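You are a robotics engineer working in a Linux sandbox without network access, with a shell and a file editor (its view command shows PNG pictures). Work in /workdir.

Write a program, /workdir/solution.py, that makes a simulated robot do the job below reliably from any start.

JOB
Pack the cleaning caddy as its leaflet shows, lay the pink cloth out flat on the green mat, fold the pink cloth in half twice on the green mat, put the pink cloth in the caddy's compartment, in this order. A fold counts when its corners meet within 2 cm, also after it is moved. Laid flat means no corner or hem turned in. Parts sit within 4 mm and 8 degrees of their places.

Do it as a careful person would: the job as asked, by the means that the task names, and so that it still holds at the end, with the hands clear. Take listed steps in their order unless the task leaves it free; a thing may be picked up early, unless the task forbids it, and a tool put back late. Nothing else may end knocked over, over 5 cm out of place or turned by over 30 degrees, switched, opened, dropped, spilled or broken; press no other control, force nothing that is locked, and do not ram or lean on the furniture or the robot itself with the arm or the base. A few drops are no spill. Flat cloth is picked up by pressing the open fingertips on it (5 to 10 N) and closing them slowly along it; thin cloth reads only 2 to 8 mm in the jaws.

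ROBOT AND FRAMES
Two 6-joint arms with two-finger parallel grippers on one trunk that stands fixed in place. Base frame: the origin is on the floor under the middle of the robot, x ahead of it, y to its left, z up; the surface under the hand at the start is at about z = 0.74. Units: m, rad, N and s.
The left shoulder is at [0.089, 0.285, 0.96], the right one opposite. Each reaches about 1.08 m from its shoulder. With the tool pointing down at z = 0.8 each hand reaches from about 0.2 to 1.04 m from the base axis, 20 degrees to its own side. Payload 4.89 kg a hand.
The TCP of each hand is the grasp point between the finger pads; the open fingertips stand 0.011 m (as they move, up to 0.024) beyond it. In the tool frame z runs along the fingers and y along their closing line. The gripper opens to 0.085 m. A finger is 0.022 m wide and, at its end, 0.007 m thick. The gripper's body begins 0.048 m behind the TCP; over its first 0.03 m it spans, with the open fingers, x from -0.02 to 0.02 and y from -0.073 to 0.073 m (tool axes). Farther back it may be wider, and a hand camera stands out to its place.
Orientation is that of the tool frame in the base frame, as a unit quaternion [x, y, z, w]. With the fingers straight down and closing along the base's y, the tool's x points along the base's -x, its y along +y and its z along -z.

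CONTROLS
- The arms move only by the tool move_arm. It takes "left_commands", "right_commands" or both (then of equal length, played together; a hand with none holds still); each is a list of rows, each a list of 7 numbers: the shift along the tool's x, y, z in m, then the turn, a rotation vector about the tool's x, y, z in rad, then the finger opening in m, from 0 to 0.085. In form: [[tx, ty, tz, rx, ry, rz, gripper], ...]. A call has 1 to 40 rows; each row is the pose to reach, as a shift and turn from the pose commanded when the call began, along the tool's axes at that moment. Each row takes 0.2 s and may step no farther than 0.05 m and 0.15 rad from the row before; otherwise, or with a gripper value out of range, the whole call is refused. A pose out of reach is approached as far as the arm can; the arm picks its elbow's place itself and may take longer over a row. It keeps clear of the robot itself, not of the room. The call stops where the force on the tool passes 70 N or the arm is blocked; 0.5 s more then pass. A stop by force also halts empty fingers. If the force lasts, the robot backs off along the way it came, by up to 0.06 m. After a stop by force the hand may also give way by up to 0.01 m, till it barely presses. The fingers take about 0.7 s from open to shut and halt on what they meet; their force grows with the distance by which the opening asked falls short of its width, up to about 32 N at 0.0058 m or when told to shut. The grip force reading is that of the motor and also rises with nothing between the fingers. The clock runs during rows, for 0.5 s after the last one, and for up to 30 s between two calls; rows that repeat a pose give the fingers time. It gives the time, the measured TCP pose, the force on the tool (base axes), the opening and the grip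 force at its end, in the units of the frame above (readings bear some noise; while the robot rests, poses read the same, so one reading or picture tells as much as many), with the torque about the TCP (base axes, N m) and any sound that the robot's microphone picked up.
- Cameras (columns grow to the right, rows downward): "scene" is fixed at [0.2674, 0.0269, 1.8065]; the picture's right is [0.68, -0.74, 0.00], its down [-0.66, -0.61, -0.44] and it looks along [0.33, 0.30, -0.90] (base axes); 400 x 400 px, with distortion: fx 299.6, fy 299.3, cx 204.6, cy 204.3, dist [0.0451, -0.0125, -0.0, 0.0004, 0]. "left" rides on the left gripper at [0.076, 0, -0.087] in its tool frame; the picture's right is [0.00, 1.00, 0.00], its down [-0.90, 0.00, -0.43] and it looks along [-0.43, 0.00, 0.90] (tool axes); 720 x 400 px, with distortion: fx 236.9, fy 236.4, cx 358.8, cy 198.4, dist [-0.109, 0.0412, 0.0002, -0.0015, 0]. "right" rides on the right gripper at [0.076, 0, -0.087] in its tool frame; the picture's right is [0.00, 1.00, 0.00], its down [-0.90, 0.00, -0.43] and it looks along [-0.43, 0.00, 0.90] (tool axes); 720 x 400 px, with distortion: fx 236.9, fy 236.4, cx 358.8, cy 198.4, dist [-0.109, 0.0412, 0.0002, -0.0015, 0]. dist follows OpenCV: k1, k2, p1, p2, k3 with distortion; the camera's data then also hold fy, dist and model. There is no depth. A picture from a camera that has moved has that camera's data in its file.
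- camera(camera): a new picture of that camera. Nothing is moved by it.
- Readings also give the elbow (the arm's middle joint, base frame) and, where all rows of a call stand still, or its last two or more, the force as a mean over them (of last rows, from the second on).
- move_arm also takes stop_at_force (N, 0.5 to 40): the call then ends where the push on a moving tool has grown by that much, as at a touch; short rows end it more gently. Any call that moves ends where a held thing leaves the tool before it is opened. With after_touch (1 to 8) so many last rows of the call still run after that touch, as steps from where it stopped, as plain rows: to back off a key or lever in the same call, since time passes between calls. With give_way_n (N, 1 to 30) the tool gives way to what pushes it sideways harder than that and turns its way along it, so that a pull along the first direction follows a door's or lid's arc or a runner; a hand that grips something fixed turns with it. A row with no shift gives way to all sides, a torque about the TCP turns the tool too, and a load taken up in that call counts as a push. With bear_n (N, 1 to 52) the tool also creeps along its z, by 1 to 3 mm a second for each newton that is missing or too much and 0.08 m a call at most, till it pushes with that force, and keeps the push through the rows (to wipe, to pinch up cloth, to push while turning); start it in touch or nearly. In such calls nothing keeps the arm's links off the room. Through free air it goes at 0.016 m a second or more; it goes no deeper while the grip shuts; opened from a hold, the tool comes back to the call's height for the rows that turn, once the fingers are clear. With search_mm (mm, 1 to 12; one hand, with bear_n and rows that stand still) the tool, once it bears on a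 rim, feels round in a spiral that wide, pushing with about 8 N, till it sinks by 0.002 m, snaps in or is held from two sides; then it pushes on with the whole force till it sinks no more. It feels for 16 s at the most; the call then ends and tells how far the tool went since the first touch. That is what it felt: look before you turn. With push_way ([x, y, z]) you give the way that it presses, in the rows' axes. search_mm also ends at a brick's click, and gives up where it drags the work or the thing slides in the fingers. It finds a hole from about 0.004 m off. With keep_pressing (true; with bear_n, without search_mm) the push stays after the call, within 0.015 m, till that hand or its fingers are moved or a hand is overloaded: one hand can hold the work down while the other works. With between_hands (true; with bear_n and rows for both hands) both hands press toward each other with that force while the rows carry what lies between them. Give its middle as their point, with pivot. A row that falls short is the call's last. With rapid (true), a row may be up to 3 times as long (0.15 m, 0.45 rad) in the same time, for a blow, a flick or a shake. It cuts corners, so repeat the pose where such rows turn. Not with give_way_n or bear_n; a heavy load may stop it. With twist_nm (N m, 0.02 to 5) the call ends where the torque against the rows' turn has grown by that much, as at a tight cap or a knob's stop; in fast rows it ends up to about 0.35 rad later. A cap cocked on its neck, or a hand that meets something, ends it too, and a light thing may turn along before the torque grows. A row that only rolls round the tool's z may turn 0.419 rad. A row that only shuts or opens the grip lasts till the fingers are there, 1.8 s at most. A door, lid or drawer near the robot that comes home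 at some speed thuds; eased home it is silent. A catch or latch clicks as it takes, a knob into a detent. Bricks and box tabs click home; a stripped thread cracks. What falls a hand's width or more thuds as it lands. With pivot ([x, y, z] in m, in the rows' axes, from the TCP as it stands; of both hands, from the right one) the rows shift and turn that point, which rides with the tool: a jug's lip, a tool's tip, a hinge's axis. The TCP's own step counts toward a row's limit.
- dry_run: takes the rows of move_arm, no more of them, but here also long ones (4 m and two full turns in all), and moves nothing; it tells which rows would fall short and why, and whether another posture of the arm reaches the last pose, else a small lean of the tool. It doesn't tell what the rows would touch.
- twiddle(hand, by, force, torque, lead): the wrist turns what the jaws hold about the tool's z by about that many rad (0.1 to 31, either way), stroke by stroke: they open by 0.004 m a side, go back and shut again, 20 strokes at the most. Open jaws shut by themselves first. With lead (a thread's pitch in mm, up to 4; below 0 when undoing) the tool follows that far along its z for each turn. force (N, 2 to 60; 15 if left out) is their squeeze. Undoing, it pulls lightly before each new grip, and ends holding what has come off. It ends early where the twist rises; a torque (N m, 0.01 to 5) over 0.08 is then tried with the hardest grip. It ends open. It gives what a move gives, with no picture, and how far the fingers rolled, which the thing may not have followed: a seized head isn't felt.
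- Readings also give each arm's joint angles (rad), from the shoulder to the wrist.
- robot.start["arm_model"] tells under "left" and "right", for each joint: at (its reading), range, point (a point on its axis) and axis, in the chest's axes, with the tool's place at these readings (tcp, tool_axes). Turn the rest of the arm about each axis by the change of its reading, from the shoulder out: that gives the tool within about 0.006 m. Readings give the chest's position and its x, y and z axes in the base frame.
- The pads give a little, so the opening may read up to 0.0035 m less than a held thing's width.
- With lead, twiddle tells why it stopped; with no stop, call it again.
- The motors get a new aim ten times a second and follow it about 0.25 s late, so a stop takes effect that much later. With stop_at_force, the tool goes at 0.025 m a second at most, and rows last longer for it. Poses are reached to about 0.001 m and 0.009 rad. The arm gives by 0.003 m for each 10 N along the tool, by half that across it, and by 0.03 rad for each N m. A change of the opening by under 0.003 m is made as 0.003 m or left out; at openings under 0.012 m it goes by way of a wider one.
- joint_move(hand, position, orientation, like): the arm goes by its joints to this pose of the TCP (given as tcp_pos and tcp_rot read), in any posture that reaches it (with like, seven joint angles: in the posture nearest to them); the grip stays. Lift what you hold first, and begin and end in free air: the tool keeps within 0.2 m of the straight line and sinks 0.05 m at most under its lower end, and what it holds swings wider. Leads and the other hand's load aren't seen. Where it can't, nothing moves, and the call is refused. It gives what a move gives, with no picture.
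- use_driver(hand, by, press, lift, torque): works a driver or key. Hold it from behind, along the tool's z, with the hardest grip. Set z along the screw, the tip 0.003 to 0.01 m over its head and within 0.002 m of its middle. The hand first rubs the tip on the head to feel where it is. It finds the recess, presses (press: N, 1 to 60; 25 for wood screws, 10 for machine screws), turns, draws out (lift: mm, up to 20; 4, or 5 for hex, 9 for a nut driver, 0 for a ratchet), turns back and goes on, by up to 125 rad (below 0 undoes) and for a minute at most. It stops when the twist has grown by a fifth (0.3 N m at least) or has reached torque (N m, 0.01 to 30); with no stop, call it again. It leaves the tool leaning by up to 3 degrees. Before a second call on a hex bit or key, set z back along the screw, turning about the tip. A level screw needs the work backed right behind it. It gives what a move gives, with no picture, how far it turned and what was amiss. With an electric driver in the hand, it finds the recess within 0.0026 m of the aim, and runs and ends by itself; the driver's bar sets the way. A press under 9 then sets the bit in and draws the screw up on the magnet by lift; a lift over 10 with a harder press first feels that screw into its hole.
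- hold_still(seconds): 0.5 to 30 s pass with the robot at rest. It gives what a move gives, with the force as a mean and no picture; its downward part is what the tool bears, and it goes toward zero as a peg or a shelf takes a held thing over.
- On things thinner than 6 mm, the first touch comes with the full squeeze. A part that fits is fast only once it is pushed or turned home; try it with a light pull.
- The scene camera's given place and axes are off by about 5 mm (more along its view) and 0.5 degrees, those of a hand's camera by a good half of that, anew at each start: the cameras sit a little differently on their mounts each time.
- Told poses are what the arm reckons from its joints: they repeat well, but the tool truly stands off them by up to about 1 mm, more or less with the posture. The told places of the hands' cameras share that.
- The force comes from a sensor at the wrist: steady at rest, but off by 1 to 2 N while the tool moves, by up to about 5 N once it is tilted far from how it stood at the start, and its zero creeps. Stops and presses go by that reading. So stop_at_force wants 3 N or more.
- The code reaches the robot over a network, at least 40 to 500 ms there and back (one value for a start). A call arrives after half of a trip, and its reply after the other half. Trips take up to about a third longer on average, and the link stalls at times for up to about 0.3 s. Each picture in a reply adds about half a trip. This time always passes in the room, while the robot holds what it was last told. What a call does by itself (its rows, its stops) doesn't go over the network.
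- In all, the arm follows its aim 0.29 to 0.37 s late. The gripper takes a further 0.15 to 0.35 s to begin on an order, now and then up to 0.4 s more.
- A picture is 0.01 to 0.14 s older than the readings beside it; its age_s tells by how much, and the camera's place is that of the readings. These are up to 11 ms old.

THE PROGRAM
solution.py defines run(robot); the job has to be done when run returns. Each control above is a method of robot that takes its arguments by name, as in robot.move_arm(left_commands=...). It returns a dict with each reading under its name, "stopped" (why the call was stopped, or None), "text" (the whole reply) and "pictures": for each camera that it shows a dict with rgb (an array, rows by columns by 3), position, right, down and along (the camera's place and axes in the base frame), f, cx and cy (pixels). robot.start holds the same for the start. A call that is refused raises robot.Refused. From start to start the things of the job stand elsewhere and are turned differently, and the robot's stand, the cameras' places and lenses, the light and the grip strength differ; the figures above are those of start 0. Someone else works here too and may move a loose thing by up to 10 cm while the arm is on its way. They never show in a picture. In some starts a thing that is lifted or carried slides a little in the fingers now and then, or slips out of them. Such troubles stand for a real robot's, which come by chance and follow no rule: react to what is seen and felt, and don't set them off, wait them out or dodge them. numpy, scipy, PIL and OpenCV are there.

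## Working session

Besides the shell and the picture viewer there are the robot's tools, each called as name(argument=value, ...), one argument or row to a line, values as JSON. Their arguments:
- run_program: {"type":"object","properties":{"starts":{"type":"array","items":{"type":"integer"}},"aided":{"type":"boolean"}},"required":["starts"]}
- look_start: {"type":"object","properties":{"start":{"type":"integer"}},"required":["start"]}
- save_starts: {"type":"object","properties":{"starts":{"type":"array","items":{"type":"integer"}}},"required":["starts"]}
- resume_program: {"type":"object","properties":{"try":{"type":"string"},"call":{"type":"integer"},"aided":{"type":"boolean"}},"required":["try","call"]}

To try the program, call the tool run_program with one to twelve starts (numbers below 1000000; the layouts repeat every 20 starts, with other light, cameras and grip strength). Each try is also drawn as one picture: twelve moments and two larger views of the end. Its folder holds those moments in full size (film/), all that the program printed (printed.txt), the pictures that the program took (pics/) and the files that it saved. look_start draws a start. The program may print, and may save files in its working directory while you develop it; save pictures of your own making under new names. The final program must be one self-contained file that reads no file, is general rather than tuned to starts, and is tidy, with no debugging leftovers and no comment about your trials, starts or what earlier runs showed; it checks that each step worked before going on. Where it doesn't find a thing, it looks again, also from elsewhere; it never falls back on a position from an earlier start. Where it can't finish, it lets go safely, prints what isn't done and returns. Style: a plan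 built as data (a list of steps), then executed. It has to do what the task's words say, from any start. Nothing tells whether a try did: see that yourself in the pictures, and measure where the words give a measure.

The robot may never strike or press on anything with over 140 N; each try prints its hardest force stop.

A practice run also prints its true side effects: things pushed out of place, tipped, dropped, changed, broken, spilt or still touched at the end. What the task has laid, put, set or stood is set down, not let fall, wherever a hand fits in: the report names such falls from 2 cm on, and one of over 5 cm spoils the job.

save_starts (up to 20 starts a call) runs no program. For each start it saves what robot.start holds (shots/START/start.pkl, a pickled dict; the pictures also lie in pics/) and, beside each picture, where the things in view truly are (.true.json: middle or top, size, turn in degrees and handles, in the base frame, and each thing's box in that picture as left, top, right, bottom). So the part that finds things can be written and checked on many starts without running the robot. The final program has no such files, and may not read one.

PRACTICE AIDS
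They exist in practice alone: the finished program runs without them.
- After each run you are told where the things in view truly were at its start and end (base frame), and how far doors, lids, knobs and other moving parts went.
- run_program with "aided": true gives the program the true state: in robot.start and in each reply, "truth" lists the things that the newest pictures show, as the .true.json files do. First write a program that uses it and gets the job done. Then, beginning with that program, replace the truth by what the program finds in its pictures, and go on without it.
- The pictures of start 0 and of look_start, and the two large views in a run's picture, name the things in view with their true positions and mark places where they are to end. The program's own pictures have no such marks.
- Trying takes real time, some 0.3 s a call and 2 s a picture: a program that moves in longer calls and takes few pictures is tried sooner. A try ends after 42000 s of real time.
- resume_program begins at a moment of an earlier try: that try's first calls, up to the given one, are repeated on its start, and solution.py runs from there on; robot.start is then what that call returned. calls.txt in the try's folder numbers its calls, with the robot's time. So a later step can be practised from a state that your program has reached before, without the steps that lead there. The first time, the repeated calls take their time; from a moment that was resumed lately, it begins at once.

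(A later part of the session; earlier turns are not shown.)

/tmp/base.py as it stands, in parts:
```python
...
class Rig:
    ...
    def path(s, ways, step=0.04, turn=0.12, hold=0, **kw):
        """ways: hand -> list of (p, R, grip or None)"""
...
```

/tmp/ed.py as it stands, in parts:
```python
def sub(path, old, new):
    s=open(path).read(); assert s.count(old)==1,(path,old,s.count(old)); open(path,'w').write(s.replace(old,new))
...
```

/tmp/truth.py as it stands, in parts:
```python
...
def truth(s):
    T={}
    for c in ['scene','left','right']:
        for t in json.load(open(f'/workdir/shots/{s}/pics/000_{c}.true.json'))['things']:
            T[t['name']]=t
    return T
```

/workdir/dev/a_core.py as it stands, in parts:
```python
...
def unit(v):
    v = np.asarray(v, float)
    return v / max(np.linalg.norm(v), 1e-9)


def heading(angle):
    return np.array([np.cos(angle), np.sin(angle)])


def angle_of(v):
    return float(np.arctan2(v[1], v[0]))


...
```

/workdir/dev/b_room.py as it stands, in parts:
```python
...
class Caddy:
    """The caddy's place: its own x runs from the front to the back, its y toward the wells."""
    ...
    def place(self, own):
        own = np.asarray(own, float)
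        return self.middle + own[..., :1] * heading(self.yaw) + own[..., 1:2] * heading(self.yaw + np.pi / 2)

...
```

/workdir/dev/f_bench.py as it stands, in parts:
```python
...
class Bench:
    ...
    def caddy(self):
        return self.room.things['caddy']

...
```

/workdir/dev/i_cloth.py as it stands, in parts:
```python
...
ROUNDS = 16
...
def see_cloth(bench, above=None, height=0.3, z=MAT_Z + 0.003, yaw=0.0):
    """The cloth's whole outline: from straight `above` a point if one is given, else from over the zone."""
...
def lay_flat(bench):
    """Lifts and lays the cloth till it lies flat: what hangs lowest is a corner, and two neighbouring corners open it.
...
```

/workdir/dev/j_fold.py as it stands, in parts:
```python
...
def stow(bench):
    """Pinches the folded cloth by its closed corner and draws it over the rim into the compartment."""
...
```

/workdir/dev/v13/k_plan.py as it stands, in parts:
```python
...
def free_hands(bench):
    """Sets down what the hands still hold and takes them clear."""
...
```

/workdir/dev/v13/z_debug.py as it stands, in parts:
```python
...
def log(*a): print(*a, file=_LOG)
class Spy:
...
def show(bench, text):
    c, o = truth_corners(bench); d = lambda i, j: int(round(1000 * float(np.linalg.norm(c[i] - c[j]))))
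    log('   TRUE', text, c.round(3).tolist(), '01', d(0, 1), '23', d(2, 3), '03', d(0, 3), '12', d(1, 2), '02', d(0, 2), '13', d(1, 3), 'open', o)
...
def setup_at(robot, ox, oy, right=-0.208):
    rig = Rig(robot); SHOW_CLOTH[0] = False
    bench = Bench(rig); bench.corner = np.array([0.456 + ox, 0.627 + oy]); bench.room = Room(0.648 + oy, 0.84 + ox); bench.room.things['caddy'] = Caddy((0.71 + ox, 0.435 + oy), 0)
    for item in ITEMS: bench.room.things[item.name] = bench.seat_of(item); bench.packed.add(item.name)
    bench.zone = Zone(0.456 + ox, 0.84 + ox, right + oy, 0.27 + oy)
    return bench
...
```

resume_program(
  try="056_start802",
  call=237,
  aided=true,
)

```text
start 802: the program ran to its end; ended at 574 s after 12 calls; force stops 0; side effects: none; picture: runs/058_start802/film.png
truly, at the start (base frame, m): alcohol bottle middle [0.548, 0.44, 0.789], turned -34.0 degrees; contact cleaner can middle [0.542, 0.143, 0.792], turned -163.0 degrees; swab tube middle [0.501, 0.555, 0.785], turned -142.0 degrees; flux pen middle [0.533, 0.389, 0.799], turned -90.0 degrees; grease pot middle [0.53, 0.285, 0.765], turned -97.0 degrees; solder tube middle [0.477, 0.499, 0.783], turned 143.0 degrees; pink cloth middle [0.769, 0.061, 0.759], its own corners [[0.75, 0.043, 0.741], [0.699, 0.087, 0.757], [0.684, 0.059, 0.756], [0.891, -0.023, 0.742]], 24% lying open; green mat top [0.798, -0.012, 0.74], turned 90.0 degrees; caddy's compartment top [0.71, 0.373, 0.745], turned 90.0 degrees; direction contact pad middle [0.523, -0.25, 0.75], turned -90.0 degrees; menu key middle [0.773, -0.215, 0.747], turned -90.0 degrees; direction key middle [0.713, -0.265, 0.747], turned -90.0 degrees; front shell middle [0.613, -0.315, 0.752], turned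 -90.0 degrees; button contact pad middle [0.523, -0.325, 0.75], turned -90.0 degrees; menu key middle [0.773, -0.265, 0.747], turned -90.0 degrees; cleaning caddy middle [0.71, 0.435, 0.755], turned -90.0 degrees
truly, at the end (base frame, m): alcohol bottle middle [0.775, 0.566, 0.794], turned -84.0 degrees; contact cleaner can middle [0.775, 0.507, 0.797], turned -162.0 degrees; swab tube middle [0.709, 0.566, 0.79], turned -142.0 degrees; flux pen middle [0.709, 0.508, 0.804], turned -90.0 degrees; grease pot middle [0.643, 0.567, 0.77], turned -97.0 degrees; solder tube middle [0.643, 0.508, 0.788], turned 143.0 degrees; pink cloth middle [0.697, 0.39, 0.752], its own corners [[0.615, 0.337, 0.756], [0.625, 0.332, 0.756], [0.614, 0.329, 0.751], [0.611, 0.342, 0.757]], 26% lying open; green mat top [0.798, -0.012, 0.74], turned 90.0 degrees; caddy's compartment top [0.709, 0.374, 0.745], turned 90.0 degrees; cleaning caddy middle [0.709, 0.436, 0.755], turned -90.0 degrees; leaflet middle [0.978, 0.38, 0.873], turned -85.0 degrees; button contact pad middle [0.523, -0.325, 0.75], turned -90.0 degrees; direction contact pad middle [0.523, -0.25, 0.75], turned -90.0 degrees; menu contact pad middle [0.523, -0.395, 0.75], turned -90.0 degrees; front shell middle [0.613, -0.315, 0.752], turned -90.0 degrees; pad circuit board middle [0.523, -0.53, 0.753], turned -90.0 degrees
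TROUBLE the cloth is not inside the compartment
```

```bash
cd /workdir; cat runs/057_start807/log.txt | cut -c1-260; echo; cat runs/058_start802/log.txt | cut -c1-300
```

```text
BEGIN 01:25:07 {'alcohol bottle': [0.826, 0.616, 0.794], 'contact cleaner can': [0.826, 0.557, 0.797], 'swab tube': [0.761, 0.615, 0.79], 'flux pen': [0.608, 0.558, 0.749], 'grease pot': [0.773, 0.217, 0.765], 'solder tube': [0.549, 0.534, 0.783], 'pink cloth'
== pack the flux pen
#1 t=148.0 l[0.6062, 0.3968, 1.1002] F[0.1, 0.7, 0.0] w0.0851  (2s)
#2 pic left
#3 t=150.0 l[0.6062, 0.3968, 1.1002] F[-0.1, 0.7, 0.4] w0.0851  (3s)
#4 pic left
#5 t=152.8 l[0.6133, 0.5285, 0.9] F[0.0, 0.5, -0.1] w0.0851  (4s)
#6 pic left
#7 t=154.3 l[0.5926, 0.4188, 0.8998] F[0.0, 0.5, -0.3] w0.0851  (2s)
#8 pic left
#9 t=156.1 l[0.5141, 0.5283, 0.8998] F[-0.1, 0.4, 0.1] w0.0851  (3s)
#10 pic left
   fits [2655, 2650, 2627, 2184, 2185, 2191]
   flat 0.937
   agreements [0.75, 0.7, 0.34]
   FALLEN flux pen ([0.6097, 0.558, 0.7485], [0.41, 0.91, 0.0]) true {'centre': [0.608, 0.558, 0.749], 'size': [0.017, 0.017, 0.118], 'yaw': 156.0, 'tilt': 90, 'foot_top_z': [0.738, 0.759]}
#11 t=177.1 l[0.6196, 0.5828, 0.8416] F[-0.5, 0.0, 0.6] w0.0317  (28s)
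   RETRIEVE relay
#12 t=178.0 l[0.6204, 0.5818, 0.8266] F[-0.5, 0.0, 0.2] w0.0317  (2s)
#13 t=181.2 l[0.6207, 0.582, 0.7678] F[-0.6, 0.1, 0.4] w0.0317 stop_at_force=8  (5s)
#14 pic left
   between 0.79
#15 t=183.0 l[0.6208, 0.582, 0.7678] F[-0.4, 0.0, 0.1] w0.0167  (3s)
#16 t=184.4 l[0.6205, 0.582, 0.8185] F[-0.5, 0.3, -0.4] w0.0167  (3s)
#17 t=189.2 l[0.7356, 0.4123, 0.8226] F[-0.2, 0.5, -0.5] w0.0167  (10s)
#18 t=190.2 l[0.7413, 0.4032, 0.8227] F[-0.1, 0.6, -0.1] w0.0167  (3s)
#19 t=193.3 l[0.7422, 0.4036, 0.7725] F[0.2, 0.1, 0.9] w0.0167 stop_at_force=4 STOP stopped in row 11 (left hand): the force on the tool changed by as much as was asked; the commanded pose now lies on the row's line, as far along as t (7s)
#20 t=194.7 l[0.7421, 0.4035, 0.7725] F[0.0, 0.0, 0.3] w0.0317  (3s)
#21 t=196.3 l[0.742, 0.4041, 0.853] F[0.4, 0.1, -0.1] w0.0317  (2s)
#22 t=200.1 l[0.606, 0.3975, 1.0997] F[-0.1, 0.4, 0.3] w0.0848  (6s)
#23 pic left
#24 t=201.7 l[0.6062, 0.3974, 1.0998] F[0.2, 0.4, 0.1] w0.0848  (2s)
#25 pic left
#26 t=204.8 l[0.7692, 0.4258, 0.9015] F[-0.1, 0.0, 0.4] w0.0848  (4s)
#27 pic left
#28 t=206.6 l[0.7475, 0.3158, 0.9004] F[0.3, 0.4, 0.2] w0.0848  (3s)
#29 pic left
#30 t=208.4 l[0.6673, 0.4262, 0.8998] F[0.0, 0.6, 0.3] w0.0848  (3s)
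#31 pic left
   fits [3700, 3697, 3700, 3717, 3711, 3715]
   flat 0.861
   agreements [0.86, 0.8, 0.78]
   FALLEN flux pen ([0.7643, 0.4231, 0.7595], [-0.72, -0.67, -0.21]) true {'centre': [0.762, 0.422, 0.754], 'size': [0.017, 0.017, 0.118], 'yaw': -49.0, 'tilt': 90, 'foot_top_z': [0.743, 0.764]}
#33 t=222.2 l[0.7565, 0.4151, 0.8932] F[-0.8, 0.8, -0.1] w0.0308  (4s)
   RETRIEVE direct
#34 t=223.2 l[0.7564, 0.4146, 0.8783] F[-0.5, 0.6, -0.4] w0.0308  (2s)
#35 t=227.9 l[0.7563, 0.4168, 0.7796] F[-0.4, 0.5, 0.0] w0.0308 stop_at_force=8  (7s)
#36 pic left
   between 0.59
#37 t=229.7 l[0.7563, 0.4168, 0.7794] F[-0.3, 0.7, -0.1] w0.0164  (3s)
#38 t=231.2 l[0.7555, 0.4154, 0.8292] F[-0.9, 0.8, -1.1] w0.0164  (3s)
#40 t=238.4 l[0.7659, 0.5348, 0.9457] F[-1.0, 0.0, -0.9] w0.0164  (14s)
#41 pic left
#43 t=243.6 l[0.7317, 0.4843, 0.9994] F[-0.5, 0.4, 0.0] w0.0164  (10s)
#44 pic left
#46 t=248.8 l[0.7638, 0.5325, 0.9449] F[-1.0, 0.4, -0.4] w0.0164  (10s)
#47 t=250.8 l[0.7645, 0.533, 0.843] F[-1.1, 0.4, -0.5] w0.0164  (4s)
#48 t=252.8 l[0.7642, 0.5329, 0.8285] F[-1.0, 0.1, 0.1] w0.0164 stop_at_force=8 STOP stopped in row 7 (left hand): the force on the tool changed by as much as was asked; the commanded pose now lies on the row's line, as far along as th (5s)
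#49 t=254.2 l[0.764, 0.5328, 0.8285] F[-0.7, -0.4, 6.2] w0.0164  (3s)
#50 t=255.1 l[0.7633, 0.5317, 0.8392] F[-1.6, 0.1, -0.9] w0.0164  (2s)
#51 t=257.0 l[0.7647, 0.5316, 0.8283] F[-1.1, -0.3, -0.2] w0.0164 stop_at_force=8 STOP stopped in row 6 (left hand): the force on the tool changed by as much as was asked; the commanded pose now lies on the row's line, as far along as th (4s)
#52 t=258.3 l[0.7648, 0.5313, 0.828] F[-2.3, -0.8, 6.5] w0.0164  (4s)
#53 t=259.4 l[0.7632, 0.5311, 0.8399] F[-1.5, 0.1, -0.9] w0.0164  (2s)
#54 t=261.3 l[0.7637, 0.5311, 0.8284] F[-0.7, 0.1, 0.4] w0.0164 stop_at_force=8 STOP stopped in row 6 (left hand): the force on the tool changed by as much as was asked; the commanded pose now lies on the row's line, as far along as th (4s)
#55 t=262.6 l[0.7638, 0.5309, 0.8282] F[-1.6, -0.5, 5.8] w0.0164  (4s)
#56 t=263.6 l[0.7622, 0.5291, 0.8395] F[-1.6, 0.3, -1.1] w0.0164  (2s)
#57 t=275.3 l[0.765, 0.5311, 0.8222] F[-1.6, 0.1, -0.6] M[0.15, -0.2, -0.14] w0.0085 bear_n=12 search_mm=9 STOP stopped in row 3 (left hand): the held thing left the tool; the commanded pose is now the measured one (34s)
#58 t=276.6 l[0.7649, 0.5313, 0.8194] F[-1.4, 0.3, 0.0] w0.0085  (3s)
#59 t=278.2 l[0.7649, 0.5312, 0.8073] F[-1.7, 0.4, -0.3] w0.0085 stop_at_force=10  (3s)
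TROUBLE the flux pen has slipped from the fingers
#60 t=279.8 l[0.7648, 0.5312, 0.8073] F[-1.3, 0.2, -0.2] w0.0403 r[0.45, -0.3002, 1.0502] F[0.0, -0.4, 0.1] w0.0400  (3s)
#61 t=284.8 l[0.4205, 0.5388, 1.0601] F[0.0, 0.5, 0.4] w0.0848 r[0.4206, -0.2581, 1.06] F[0.4, -0.7, -0.1] w0.0851  (10s)
== pack the flux pen
#62 t=287.0 l[0.6065, 0.3976, 1.1003] F[-1.1, 0.1, 0.1] w0.0848  (4s)
#63 pic left
#64 t=289.2 l[0.6061, 0.3973, 1.1002] F[-0.7, 0.7, 0.4] w0.0848  (4s)
#65 pic left
#66 t=292.2 l[0.7048, 0.4609, 0.8995] F[-0.1, 0.6, -0.1] w0.0848  (6s)
#67 pic left
#69 t=296.8 l[0.7053, 0.5504, 0.8803] F[-1.1, 0.1, 0.0] w0.0848  (7s)
#70 pic left
#72 t=303.3 l[0.678, 0.4707, 0.9201] F[-0.3, 0.5, 0.8] w0.0848  (12s)
#73 t=304.7 l[0.6752, 0.4901, 0.92] F[-0.1, 0.7, 0.4] w0.0848  (3s)
#74 pic left
   fits [4700, 4708, 4686, 4776, 4795, 4786]
   flat 0.842
   agreements [0.87, 0.73, 0.72]
   FALLEN flux pen ([0.7034, 0.5739, 0.7893], [-0.99, -0.0, -0.15]) true {'centre': [0.701, 0.579, 0.776], 'size': [0.017, 0.017, 0.118], 'yaw': 93.0, 'tilt': 89, 'foot_top_z': [0.764, 0.789]}
   RETRIEVE rake
   RAKE 0.017 0.0175 [ 0. -1.  0.]
   RAKE 0.014 0.0175 [ 0. -1.  0.]
   RAKE 0.014 0.0175 [ 0. -1.  0.]
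   RAKE 0.012 0.0131 [ 0. -1.  0.]
   RAKE 0.01 0.0131 [ 0. -1.  0.]
   RAKE 0.01 0.0131 [ 0. -1.  0.]
   RAKE 0.008 0.0088 [ 0. -1.  0.]
   RAKE 0.005 0.0088 [ 0. -1.  0.]
   RAKE 0.005 0.0088 [ 0. -1.  0.]
   RAKE 0.004 0.0044 [ 0. -1.  0.]
   RAKE 0.001 0.0044 [ 0. -1.  0.]
   RAKE 0.001 0.0044 [ 0. -1.  0.]
   RAKE -0.001 0.0 [ 0. -1.  0.]
   RAKE -0.003 0.0 [ 0. -1.  0.]
   RAKE -0.003 0.0 [ 0. -1.  0.]
TROUBLE no room to get at the flux pen
#75 t=336.2 l[0.6749, 0.4901, 0.9201] F[-0.4, 0.1, 0.7] w0.0400 r[0.4201, -0.2579, 1.0596] F[0.7, -0.4, 0.1] w0.0403  (57s)
#76 t=339.2 l[0.4197, 0.5396, 1.0585] F[-0.8, -0.1, 0.5] w0.0848 r[0.42, -0.2579, 1.0597] F[0.4, -0.1, 0.5] w0.0848  (5s)
FINISH 01:32:26

BEGIN 02:21:38 {'alcohol bottle': [0.775, 0.566, 0.794], 'contact cleaner can': [0.775, 0.507, 0.797], 'swab tube': [0.709, 0.566, 0.79], 'flux pen': [0.709, 0.508, 0.804], 'grease pot': [0.643, 0.567, 0.77], 'solder tube': [0.643, 0.508, 0.788], 'pink cloth': [0.544, 0.03, 0.745], 'green mat': None
== stow
   part [0.171]
#1 t=548.2 l[0.6071, 0.0292, 0.9216] F[0.6, -0.4, 0.7] w0.0848 r[0.4161, -0.3078, 1.0593] F[-1.1, -0.2, 0.6] w0.0851  (4s)
#2 pic left
   TRUE seen 1 [[0.47, -0.038, 0.742], [0.476, -0.041, 0.748], [0.483, -0.045, 0.745], [0.471, -0.033, 0.741]] 01 9 23 17 03 5 12 9 02 15 13 12 open 0.26
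   folded? sides [0.1534 0.1506 0.1498 0.1525] stray 0.0081
#3 t=551.3 l[0.6058, 0.0901, 0.7684] F[0.1, -0.8, 0.8] w0.0499 r[0.4159, -0.3081, 1.0604] F[-0.2, 1.0, -0.5] w0.0851  (8s)
#4 t=560.1 l[0.6067, 0.0903, 0.7655] F[-0.4, -1.4, 7.3] M[0.06, 0.08, 0.02] w0.0032 bear_n=7  (125s)
   PINCH left try 0 open 0.050 w 0.0032 corner 1 170mm
   TRUE pinched [[0.478, -0.029, 0.743], [0.486, -0.03, 0.748], [0.489, -0.038, 0.745], [0.478, -0.025, 0.741]] 01 9 23 17 03 4 12 9 02 14 13 12 open 0.23
#5 t=561.6 l[0.6067, 0.1057, 0.817] F[-0.2, 0.0, -0.2] w0.0032  (18s)
   TRUE drawn [[0.497, -0.015, 0.743], [0.505, -0.015, 0.749], [0.51, -0.023, 0.745], [0.496, -0.012, 0.741]] 01 10 23 18 03 4 12 10 02 15 13 12 open 0.23
#6 t=565.5 l[0.6251, 0.3423, 0.8256] F[-0.7, -1.2, 0.0] w0.0032  (41s)
   TRUE drawn [[0.562, 0.19, 0.743], [0.57, 0.192, 0.748], [0.575, 0.184, 0.747], [0.559, 0.191, 0.742]] 01 10 23 18 03 3 12 9 02 15 13 13 open 0.22
#7 t=567.8 l[0.7056, 0.4153, 0.8082] F[-0.1, -0.8, 1.6] w0.0032  (31s)
   TRUE drawn [[0.574, 0.309, 0.746], [0.577, 0.305, 0.759], [0.583, 0.298, 0.743], [0.578, 0.311, 0.741]] 01 14 23 14 03 7 12 18 02 15 13 19 open 0.22
#8 t=569.4 l[0.7664, 0.43, 0.783] F[-1.0, -0.9, 1.3] w0.0032  (21s)
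   TRUE drawn [[0.615, 0.337, 0.756], [0.626, 0.332, 0.756], [0.614, 0.329, 0.751], [0.611, 0.342, 0.757]] 01 12 23 15 03 6 12 13 02 9 13 18 open 0.25
#9 t=570.9 l[0.7663, 0.4301, 0.7829] F[-0.7, -0.9, 1.4] w0.0301  (11s)
#10 t=571.9 l[0.7663, 0.4299, 0.8525] F[-0.1, -0.8, 0.1] w0.0301  (4s)
   part [0.029]
#11 t=574.3 l[0.7723, 0.3734, 0.923] F[0.3, -0.3, 0.2] w0.0851 r[0.4154, -0.3082, 1.0603] F[-0.4, -0.2, 0.0] w0.0851  (5s)
#12 pic left
   TRUE seen 2 [[0.615, 0.337, 0.756], [0.625, 0.332, 0.756], [0.614, 0.329, 0.751], [0.611, 0.342, 0.757]] 01 11 23 15 03 6 12 12 02 9 13 17 open 0.26
   folded? sides [0.1572 0.166  0.1419 0.1426] stray 0.0149
   in caddy [0.10679749 0.10676112] [-0.01854575  0.01805089]
TROUBLE the cloth is not inside the compartment
   TRUE END [[0.615, 0.337, 0.756], [0.625, 0.332, 0.756], [0.614, 0.329, 0.751], [0.611, 0.342, 0.757]] 01 11 23 15 03 6 12 12 02 9 13 17 open 0.26
FINISH 02:26:09
```

View /workdir/runs/058_start802/film.png

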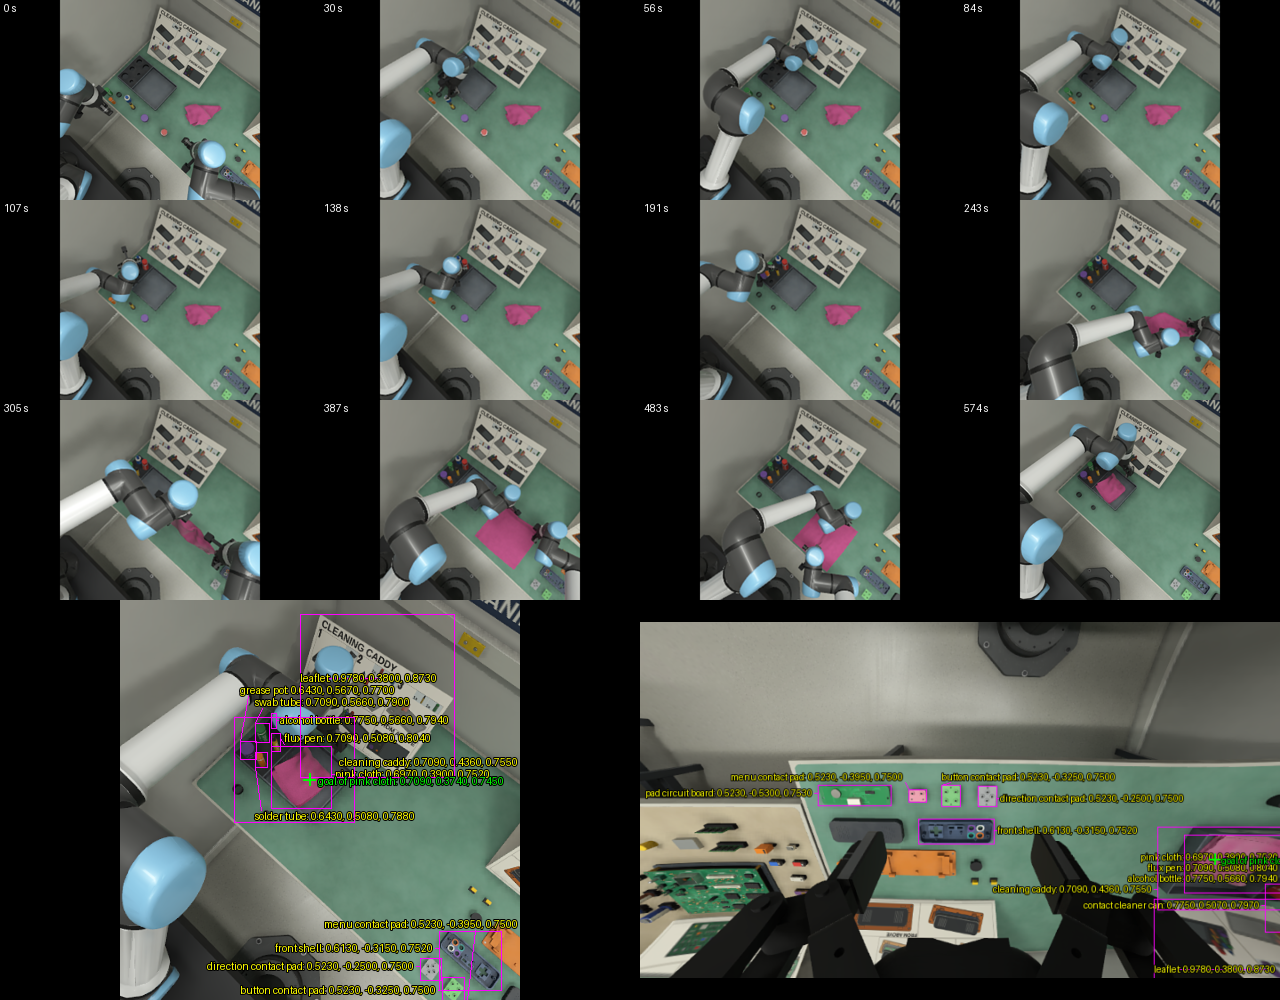

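```bash
cd /workdir; diff dev/v13/j_fold.py dev/j_fold.py; grep -l "not inside the compartment" runs/*/log.txt runs/*/printed.txt 2>/dev/null; grep -n "def spot_fallen" -B32 -A48 dev/d_items.py
```

```text
10a11,14
> # The stations of the stowing: the place from the compartment's middle, the height and the hand's yaw.
> # The last pull is nearly square to the second fold, which keeps the halves from sliding apart along it.
> STOWING = ((-0.085, -0.03), 0.06, 1.1), ((-0.005, 0.042), 0.045, 0.85), ((0.057, 0.057), 0.018, 0.785)
> 
19c23
< def see_folded(bench, near, floor=MAT_Z, allowed=0.012):
---
> def see_folded(bench, near, allowed=0.012, floor=MAT_Z):
67c71
<     see_folded(bench, end - [0, 0.065])
---
>     see_folded(bench, end - [0, 0.065], 0.0087)
119c123
<     """Pinches the folded cloth by its closed corner and draws it over the rim into the compartment, corner to corner."""
---
>     """Pinches the folded cloth by its closed corner and draws it over the rim into the compartment."""
127,130c131,133
<     middle, way = caddy.place(Caddy.COMPARTMENT), heading(caddy.yaw + np.pi / 4)
<     gate = caddy.place(Caddy.COMPARTMENT + [-0.065, -0.075])
<     stations = ((spot.xy + 0.015 * unit(gate - spot.xy), 0.055, spot.yaw), (gate, 0.06, (angle_of(gate - spot.xy) + spot.yaw) / 2),
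<                 (middle + 0.02 * way, 0.045, angle_of(way)), (middle + 0.085 * way - 0.008 * heading(caddy.yaw), 0.018, angle_of(way)))
---
>     middle, gate = caddy.place(Caddy.COMPARTMENT), caddy.place(Caddy.COMPARTMENT + STOWING[0][0])
>     stations = [(spot.xy + 0.015 * unit(gate - spot.xy), 0.055, spot.yaw)]
>     stations += [(caddy.place(Caddy.COMPARTMENT + place), rise, caddy.yaw + yaw) for place, rise, yaw in STOWING]
137c140
<     see_folded(bench, middle, Caddy.FLOOR_Z, 0.025)
---
>     see_folded(bench, middle, 0.025, Caddy.FLOOR_Z)
runs/058_start802/log.txt
runs/058_start802/printed.txt
120-        if stats[index, cv2.CC_STAT_AREA] > (0.009 * scale) ** 2:
121-            yield middles[index], xy
122-
123-
124-def spot_item(view, item, on_bench):
125-    """The item's shape if this view shows it standing on the mat, else None."""
126-    best = (0.5, None)
127-    for _, xy in patches_of(view, item):
128-        if on_bench(xy) and best[0] <= 0.75:
129-            best = max(best, refit(view, item, shape_of(item, at(xy, MAT_Z))), key=lambda pair: pair[0])
130-    return best[1]
131-
132-
133-def tumbled(item, middle, axis):
134-    """Shapes near this one, shifted by three lengths and tipped by two more if they are given."""
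135-    first = unit(np.cross(axis, [0.6, 0.7, 0.3]))
136-    tips = np.array([first, np.cross(axis, first)]) * 2 / item.height
137-
138-    def posed(p):
139-        tipped = unit(axis + p[3:] @ tips[:len(p) - 3])
140-        return shape_of(item, middle + p[:3] - tipped * item.height / 2, tipped)
141-    return posed
142-
143-
144-def lying(item, shape, z):
145-    """Shapes near this one that lie flat at the height z, shifted by two lengths and turned by a third."""
146-    def posed(p):
147-        axis = at(heading(angle_of(shape.axis) + p[2] * 2 / item.height), 0)
148-        return shape_of(item, at(shape.middle[:2] + p[:2], z + item.radius) - axis * item.height / 2, axis)
149-    return posed
150-
151-
152:def spot_fallen(views, item, near, caddy):
153-    """The item's shape, however it rests, from close views of the place `near`; None if they do not show it."""
154-    sights = [(view, next((pixel for pixel, xy in patches_of(view, item) if np.linalg.norm(xy - near) < 0.09), None)) for view in views]
155-    views, rays = [view for view, pixel in sights if pixel is not None], [view.rays(pixel)[0] for view, pixel in sights if pixel is not None]
156-    if len(views) < 2:
157-        return None
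158-    across = [np.eye(3) - np.outer(unit(ray), unit(ray)) for ray in rays]
159-    middle = np.linalg.solve(sum(across), sum(matrix @ view.position for matrix, view in zip(across, views)))
160-    axes = [UP] + [at(heading(angle), 0) for angle in np.arange(8) * np.pi / 8]
161-    _, shape = max((best_pose(views, item, tumbled(item, middle, axis), 3, finest=0.004) for axis in axes), key=lambda fit: fit[0])
162-    _, shape = best_pose(views, item, tumbled(item, shape.middle, shape.axis), 5, finest=0.002)
163-    fits = [best_pose(views, item, tumbled(item, shape.middle + slide * shape.axis, end * shape.axis), 5, 0.002)
164-            for end in (1, -1) for slide in (-0.012, 0, 0.012)]
165-    log('   fits', [round(fit[0]) for fit in fits])
166-    score, shape = max(fits, key=lambda fit: fit[0])
167-    if shape.axis[2] > 0.97:
168-        _, shape = best_pose(views, item, tumbled(item, shape.middle, UP), 3, 0.001)
169-    elif abs(shape.axis[2]) < 0.25:
170-        flat_score, flat = best_pose(views, item, lying(item, shape, caddy.ground(shape.middle)), 3, 0.002)
171-        log('   flat', round(flat_score / score, 3))
172-        shape = flat if flat_score > 0.92 * score else shape
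173-    log('   agreements', [round(agreement(view, item, shape), 2) for view in views])
174-    return shape if max(agreement(view, item, shape) for view in views) > 0.55 else None
175-
176-
177-def spot_stands(views, near, things):
178-    """The low black rings, the stands of slender items, that these views show around a place, off the known `things`."""
179-    grid, stamp = Grid(near, 0.12, 0.001), Grid((0, 0), 0.015, 0.001)
180-    points = grid.points(MAT_Z + 0.005)
181-    black = np.mean([view.sample((view.light < 0.3) * (view.colour[..., 1] - view.colour[..., 0] < 0.04) * view.clear, points)
182-                     for view in views], axis=0)
183-    ring = (np.abs(np.linalg.norm(stamp.xy, axis=-1) - 0.012) < 0.003).astype(np.float32)
184-    score = cv2.filter2D(black, -1, ring / ring.sum()) * (np.min([thing.distance(points) for thing in things], axis=0) > 0.011)
185-    return [Cylinder(at(xy, MAT_Z), UP, 0.017, 0.012) for xy in grid.xy[(score > 0.55) & (score == ndimage.maximum_filter(score, 31))]]
186-
```

```bash
cd /workdir; python3 - <<'EOF'
import sys; sys.path.insert(0,'dev')
from ed import sub
p='dev/j_fold.py'
sub(p,'''
# The stations of the stowing: the place from the compartment's middle, the height and the hand's yaw.
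# The last pull is nearly square to the second fold, which keeps the halves from sliding apart along it.
STOWING = ((-0.085, -0.03), 0.06, 1.1), ((-0.005, 0.042), 0.045, 0.85), ((0.057, 0.057), 0.018, 0.785)
''','')
sub(p,'over the rim into the compartment."""','over the rim into the compartment, corner to corner."""')
sub(p,'''    middle, gate = caddy.place(Caddy.COMPARTMENT), caddy.place(Caddy.COMPARTMENT + STOWING[0][0])
    stations = [(spot.xy + 0.015 * unit(gate - spot.xy), 0.055, spot.yaw)]
    stations += [(caddy.place(Caddy.COMPARTMENT + place), rise, caddy.yaw + yaw) for place, rise, yaw in STOWING]
''','''    middle, way = caddy.place(Caddy.COMPARTMENT), heading(caddy.yaw + np.pi / 4)
    gate = caddy.place(Caddy.COMPARTMENT + [-0.065, -0.075])
    stations = ((spot.xy + 0.015 * unit(gate - spot.xy), 0.055, spot.yaw), (gate, 0.06, (angle_of(gate - spot.xy) + spot.yaw) / 2),
                (middle + 0.02 * way, 0.045, angle_of(way)), (middle + 0.085 * way - 0.008 * heading(caddy.yaw), 0.018, angle_of(way)))
''')
EOF
diff dev/v13/j_fold.py dev/j_fold.py
cat > dev/r17.py <<'EOF'
def run(robot):
    global ROUNDS
    robot = Spy(robot); log('BEGIN', time.strftime('%H:%M:%S'))
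    cloth = robot.truth.get('pink cloth', {})
    bench = setup_at(robot, 0, 0); bench.folds = 2; bench.find_caddy = lambda: None
    bench.cloth = type('C', (), dict(middle=np.array(cloth['centre'][:2])))
    log('== stow')
    try: stow(bench)
    except Trouble as e: log('TROUBLE', e); print('TROUBLE', e)
    show(bench, 'STOWED'); log('AT', time.strftime('%H:%M:%S'))
    free_hands(bench); ROUNDS = 1
    try: lay_flat(bench)
    except Trouble as e: log('TROUBLE', e); print('TROUBLE', e)
    see_cloth(bench)
    log('FINISH', time.strftime('%H:%M:%S'))
EOF
bash dev/mk.sh h_outline.py i_cloth.py j_fold.py k_plan.py z_debug.py r17.py
```

```text
19c19
< def see_folded(bench, near, floor=MAT_Z, allowed=0.012):
---
> def see_folded(bench, near, allowed=0.012, floor=MAT_Z):
67c67
<     see_folded(bench, end - [0, 0.065])
---
>     see_folded(bench, end - [0, 0.065], 0.0087)
137c137
<     see_folded(bench, middle, Caddy.FLOOR_Z, 0.025)
---
>     see_folded(bench, middle, 0.025, Caddy.FLOOR_Z)
```

resume_program(
  try="056_start802",
  call=237,
  aided=true,
)

```text
start 802: the program ran to its end; ended at 608 s after 24 calls; force stops 0; side effects: none; picture: runs/059_start802/film.png
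truly, at the start (base frame, m): alcohol bottle middle [0.548, 0.44, 0.789], turned -34.0 degrees; contact cleaner can middle [0.542, 0.143, 0.792], turned -163.0 degrees; swab tube middle [0.501, 0.555, 0.785], turned -142.0 degrees; flux pen middle [0.533, 0.389, 0.799], turned -90.0 degrees; grease pot middle [0.53, 0.285, 0.765], turned -97.0 degrees; solder tube middle [0.477, 0.499, 0.783], turned 143.0 degrees; pink cloth middle [0.769, 0.061, 0.759], its own corners [[0.75, 0.043, 0.741], [0.699, 0.087, 0.757], [0.684, 0.059, 0.756], [0.891, -0.023, 0.742]], 24% lying open; green mat top [0.798, -0.012, 0.74], turned 90.0 degrees; caddy's compartment top [0.71, 0.373, 0.745], turned 90.0 degrees; direction contact pad middle [0.523, -0.25, 0.75], turned -90.0 degrees; menu key middle [0.773, -0.215, 0.747], turned -90.0 degrees; direction key middle [0.713, -0.265, 0.747], turned -90.0 degrees; front shell middle [0.613, -0.315, 0.752], turned -90.0 degrees; button contact pad middle [0.523, -0.325, 0.75], turned -90.0 degrees; menu key middle [0.773, -0.265, 0.747], turned -90.0 degrees; cleaning caddy middle [0.71, 0.435, 0.755], turned -90.0 degrees
truly, at the end (base frame, m): alcohol bottle middle [0.775, 0.566, 0.794], turned -84.0 degrees; contact cleaner can middle [0.775, 0.507, 0.797], turned -162.0 degrees; swab tube middle [0.709, 0.566, 0.79], turned -142.0 degrees; flux pen middle [0.709, 0.508, 0.804], turned -90.0 degrees; grease pot middle [0.643, 0.567, 0.77], turned -97.0 degrees; solder tube middle [0.643, 0.508, 0.788], turned 143.0 degrees; pink cloth middle [0.551, 0.208, 0.75], its own corners [[0.54, 0.107, 0.741], [0.542, 0.111, 0.75], [0.597, 0.121, 0.751], [0.565, 0.112, 0.741]], 23% lying open; green mat top [0.798, -0.012,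 0.74], turned 90.0 degrees; caddy's compartment top [0.709, 0.374, 0.745], turned 90.0 degrees; button contact pad middle [0.523, -0.325, 0.75], turned -90.0 degrees; direction contact pad middle [0.523, -0.25, 0.75], turned -90.0 degrees; menu contact pad middle [0.523, -0.395, 0.75], turned -90.0 degrees; front shell middle [0.613, -0.315, 0.752], turned -90.0 degrees; pad circuit board middle [0.523, -0.53, 0.753], turned -90.0 degrees; back shell middle [0.613, -0.52, 0.748], turned -90.0 degrees; direction key middle [0.713, -0.265, 0.747], turned -90.0 degrees
TROUBLE the cloth does not come to lie flat
```

```bash
cd /workdir; cat runs/059_start802/log.txt | cut -c1-260; ls runs/059_start802 runs/057_start807/pics | tail -80 | tr '\n' ' '
```

```text
BEGIN 02:53:37
== stow
   part [0.171]
#1 t=548.2 l[0.6068, 0.029, 0.9217] F[0.8, -0.1, 0.4] w0.0848 r[0.4159, -0.3079, 1.0595] F[-1.3, -0.3, 0.7] w0.0851  (4s)
#2 pic left
   TRUE seen 1 [[0.47, -0.038, 0.742], [0.476, -0.041, 0.748], [0.483, -0.045, 0.745], [0.471, -0.033, 0.741]] 01 9 23 17 03 5 12 9 02 15 13 12 open 0.26
   folded? sides [0.1537 0.15   0.1491 0.153 ] stray 0.0079
#3 t=551.3 l[0.6072, 0.0898, 0.7685] F[0.3, -0.8, 1.0] w0.0496 r[0.4162, -0.308, 1.0604] F[-0.1, 0.6, -0.2] w0.0851  (8s)
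#4 t=559.7 l[0.6078, 0.0901, 0.7653] F[1.0, -1.6, 7.2] M[0.08, 0.12, 0.02] w0.0038 bear_n=7  (118s)
   PINCH left try 0 open 0.050 w 0.0038 corner 1 171mm
   TRUE pinched [[0.478, -0.032, 0.743], [0.488, -0.032, 0.748], [0.49, -0.041, 0.745], [0.478, -0.028, 0.741]] 01 11 23 18 03 4 12 10 02 15 13 13 open 0.23
#5 t=561.2 l[0.6087, 0.1048, 0.8174] F[0.5, -0.8, 0.3] w0.0035  (20s)
   TRUE drawn [[0.496, -0.014, 0.743], [0.506, -0.014, 0.748], [0.509, -0.022, 0.744], [0.496, -0.01, 0.741]] 01 11 23 18 03 4 12 9 02 15 13 13 open 0.21
#6 t=564.7 l[0.6445, 0.2979, 0.8234] F[0.0, -1.2, 0.6] w0.0032  (49s)
   TRUE drawn [[0.582, 0.149, 0.743], [0.591, 0.153, 0.749], [0.598, 0.146, 0.745], [0.58, 0.152, 0.741]] 01 12 23 19 03 4 12 11 02 16 13 14 open 0.21
#7 t=567.1 l[0.7241, 0.3878, 0.8093] F[0.1, -1.2, 0.7] w0.0032  (28s)
   TRUE drawn [[0.623, 0.266, 0.787], [0.633, 0.272, 0.792], [0.631, 0.264, 0.793], [0.619, 0.267, 0.783]] 01 13 23 16 03 6 12 8 02 10 13 17 open 0.21
#8 t=568.8 l[0.7619, 0.4328, 0.7827] F[-0.4, -0.6, 0.6] w0.0032  (21s)
   TRUE drawn [[0.641, 0.302, 0.749], [0.652, 0.302, 0.755], [0.65, 0.293, 0.753], [0.638, 0.305, 0.748]] 01 13 23 18 03 4 12 9 02 13 13 16 open 0.23
#9 t=570.3 l[0.7619, 0.4331, 0.7827] F[-0.6, -0.6, 0.7] w0.0304  (11s)
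#10 t=571.3 l[0.7621, 0.4326, 0.852] F[0.5, -0.9, 0.3] w0.0304  (3s)
   part [0.028]
#11 t=573.7 l[0.7714, 0.3732, 0.9228] F[0.1, 0.1, 0.6] w0.0848 r[0.4155, -0.3079, 1.0601] F[-0.3, 0.0, 0.1] w0.0851  (4s)
#12 pic left
   TRUE seen 2 [[0.641, 0.302, 0.748], [0.652, 0.302, 0.755], [0.649, 0.293, 0.752], [0.638, 0.305, 0.747]] 01 13 23 17 03 4 12 10 02 13 13 16 open 0.25
   folded? sides [0.1674 0.1571 0.1294 0.1342] stray 0.0146
   in caddy [0.07915026 0.08172634] [-0.0041348   0.00071965]
   TRUE STOWED [[0.641, 0.302, 0.748], [0.652, 0.302, 0.755], [0.649, 0.293, 0.752], [0.638, 0.305, 0.747]] 01 13 23 17 03 4 12 10 02 13 13 16 open 0.25
AT 02:58:06
#13 t=575.7 l[0.7715, 0.3732, 0.9229] F[0.0, -0.2, 0.3] w0.0403 r[0.4155, -0.3079, 1.0601] F[-0.4, 0.1, 0.2] w0.0403  (4s)
#14 t=578.4 l[0.4162, 0.4909, 1.0596] F[0.3, -0.6, -0.1] w0.0851 r[0.4163, -0.3082, 1.0599] F[-0.4, 0.1, 0.1] w0.0851  (6s)
   part [0.023]
#15 t=581.7 l[0.6414, 0.0298, 1.1122] F[0.0, 0.0, 0.1] w0.0851 r[0.4161, -0.3083, 1.0603] F[-0.7, 0.2, 1.0] w0.0851  (6s)
#16 pic left
   TRUE seen 3 [[0.641, 0.302, 0.748], [0.652, 0.302, 0.755], [0.649, 0.293, 0.752], [0.638, 0.305, 0.747]] 01 13 23 17 03 4 12 10 02 13 13 16 open 0.25
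   flat? sides [0.143 0.165 0.164 0.136] stray 0.018 area 0.262 [0.514 0.502 0.532 0.512]
   CHOICE (10,) 0.21 109/0.20/2mm 128/0.06/129mm 134/0.04/153mm *80/0.51/202mm 97/0.43/146mm
   MOVE pick_and_trail OVER
#17 t=585.7 l[0.7585, 0.4313, 0.7698] F[0.0, -1.1, 7.2] w0.0400 r[0.416, -0.3078, 1.0599] F[0.0, 0.1, 0.2] w0.0851  (13s)
#18 t=589.7 l[0.7585, 0.4312, 0.7716] F[1.3, -0.4, 6.4] M[0.13, 0.14, 0.02] w0.0048 bear_n=7  (50s)
   PINCH left try 0 open 0.040 w 0.0048 corner 1 161mm
   lanes [1.0026, 1.0042]
#19 t=595.7 l[0.784, -0.1211, 1.161] F[-1.3, -0.3, 1.2] w0.0045  (72s)
   HANG l [141, 131, 148, 148] drop [116, 105, 129, 130]
#20 t=601.0 l[0.5264, 0.2704, 0.7698] F[-0.6, -0.4, 3.1] w0.0045  (64s)
   TRUE laid [[0.534, 0.11, 0.741], [0.537, 0.115, 0.749], [0.596, 0.122, 0.751], [0.562, 0.114, 0.741]] 01 10 23 36 03 28 12 59 02 64 13 26 open 0.2
#21 t=602.4 l[0.5267, 0.2702, 0.7701] F[-0.4, -0.3, 1.0] w0.0403  (17s)
#22 t=603.5 l[0.5269, 0.2707, 0.8396] F[0.2, -0.5, -0.2] w0.0403  (10s)
TROUBLE the cloth does not come to lie flat
   part [0.102]
#23 t=607.6 l[0.6426, 0.0307, 1.1124] F[0.0, -0.6, 0.7] w0.0851 r[0.4156, -0.3083, 1.0596] F[0.4, 0.3, -0.4] w0.0851  (13s)
#24 pic left
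   TRUE seen 4 [[0.54, 0.107, 0.741], [0.542, 0.111, 0.75], [0.597, 0.121, 0.751], [0.565, 0.112, 0.741]] 01 10 23 35 03 25 12 56 02 60 13 25 open 0.23
FINISH 03:02:25
runs/057_start807/pics: 108_left.json 108_left.png 110_left.json 110_left.png 113_left.json 113_left.png 115_left.json 115_left.png 117_left.json 117_left.png 119_left.json 119_left.png 124_left.json 124_left.png 135_left.json 135_left.png 137_left.json 137_left.png 139_left.json 139_left.png 141_left.json 141_left.png 143_left.json 143_left.png 149_left.json 149_left.png 155_left.json 155_left.png 159_left.json 159_left.png 180_left.json 180_left.png 182_left.json 182_left.png 185_left.json 185_left.png 188_left.json 188_left.png 192_left.json 192_left.png  runs/059_start802: calls.txt cloth.pkl film film.png log.txt pics printed.txt snap_01.jpg snap_02.jpg snap_03.jpg snap_04.jpg solution.py 
```

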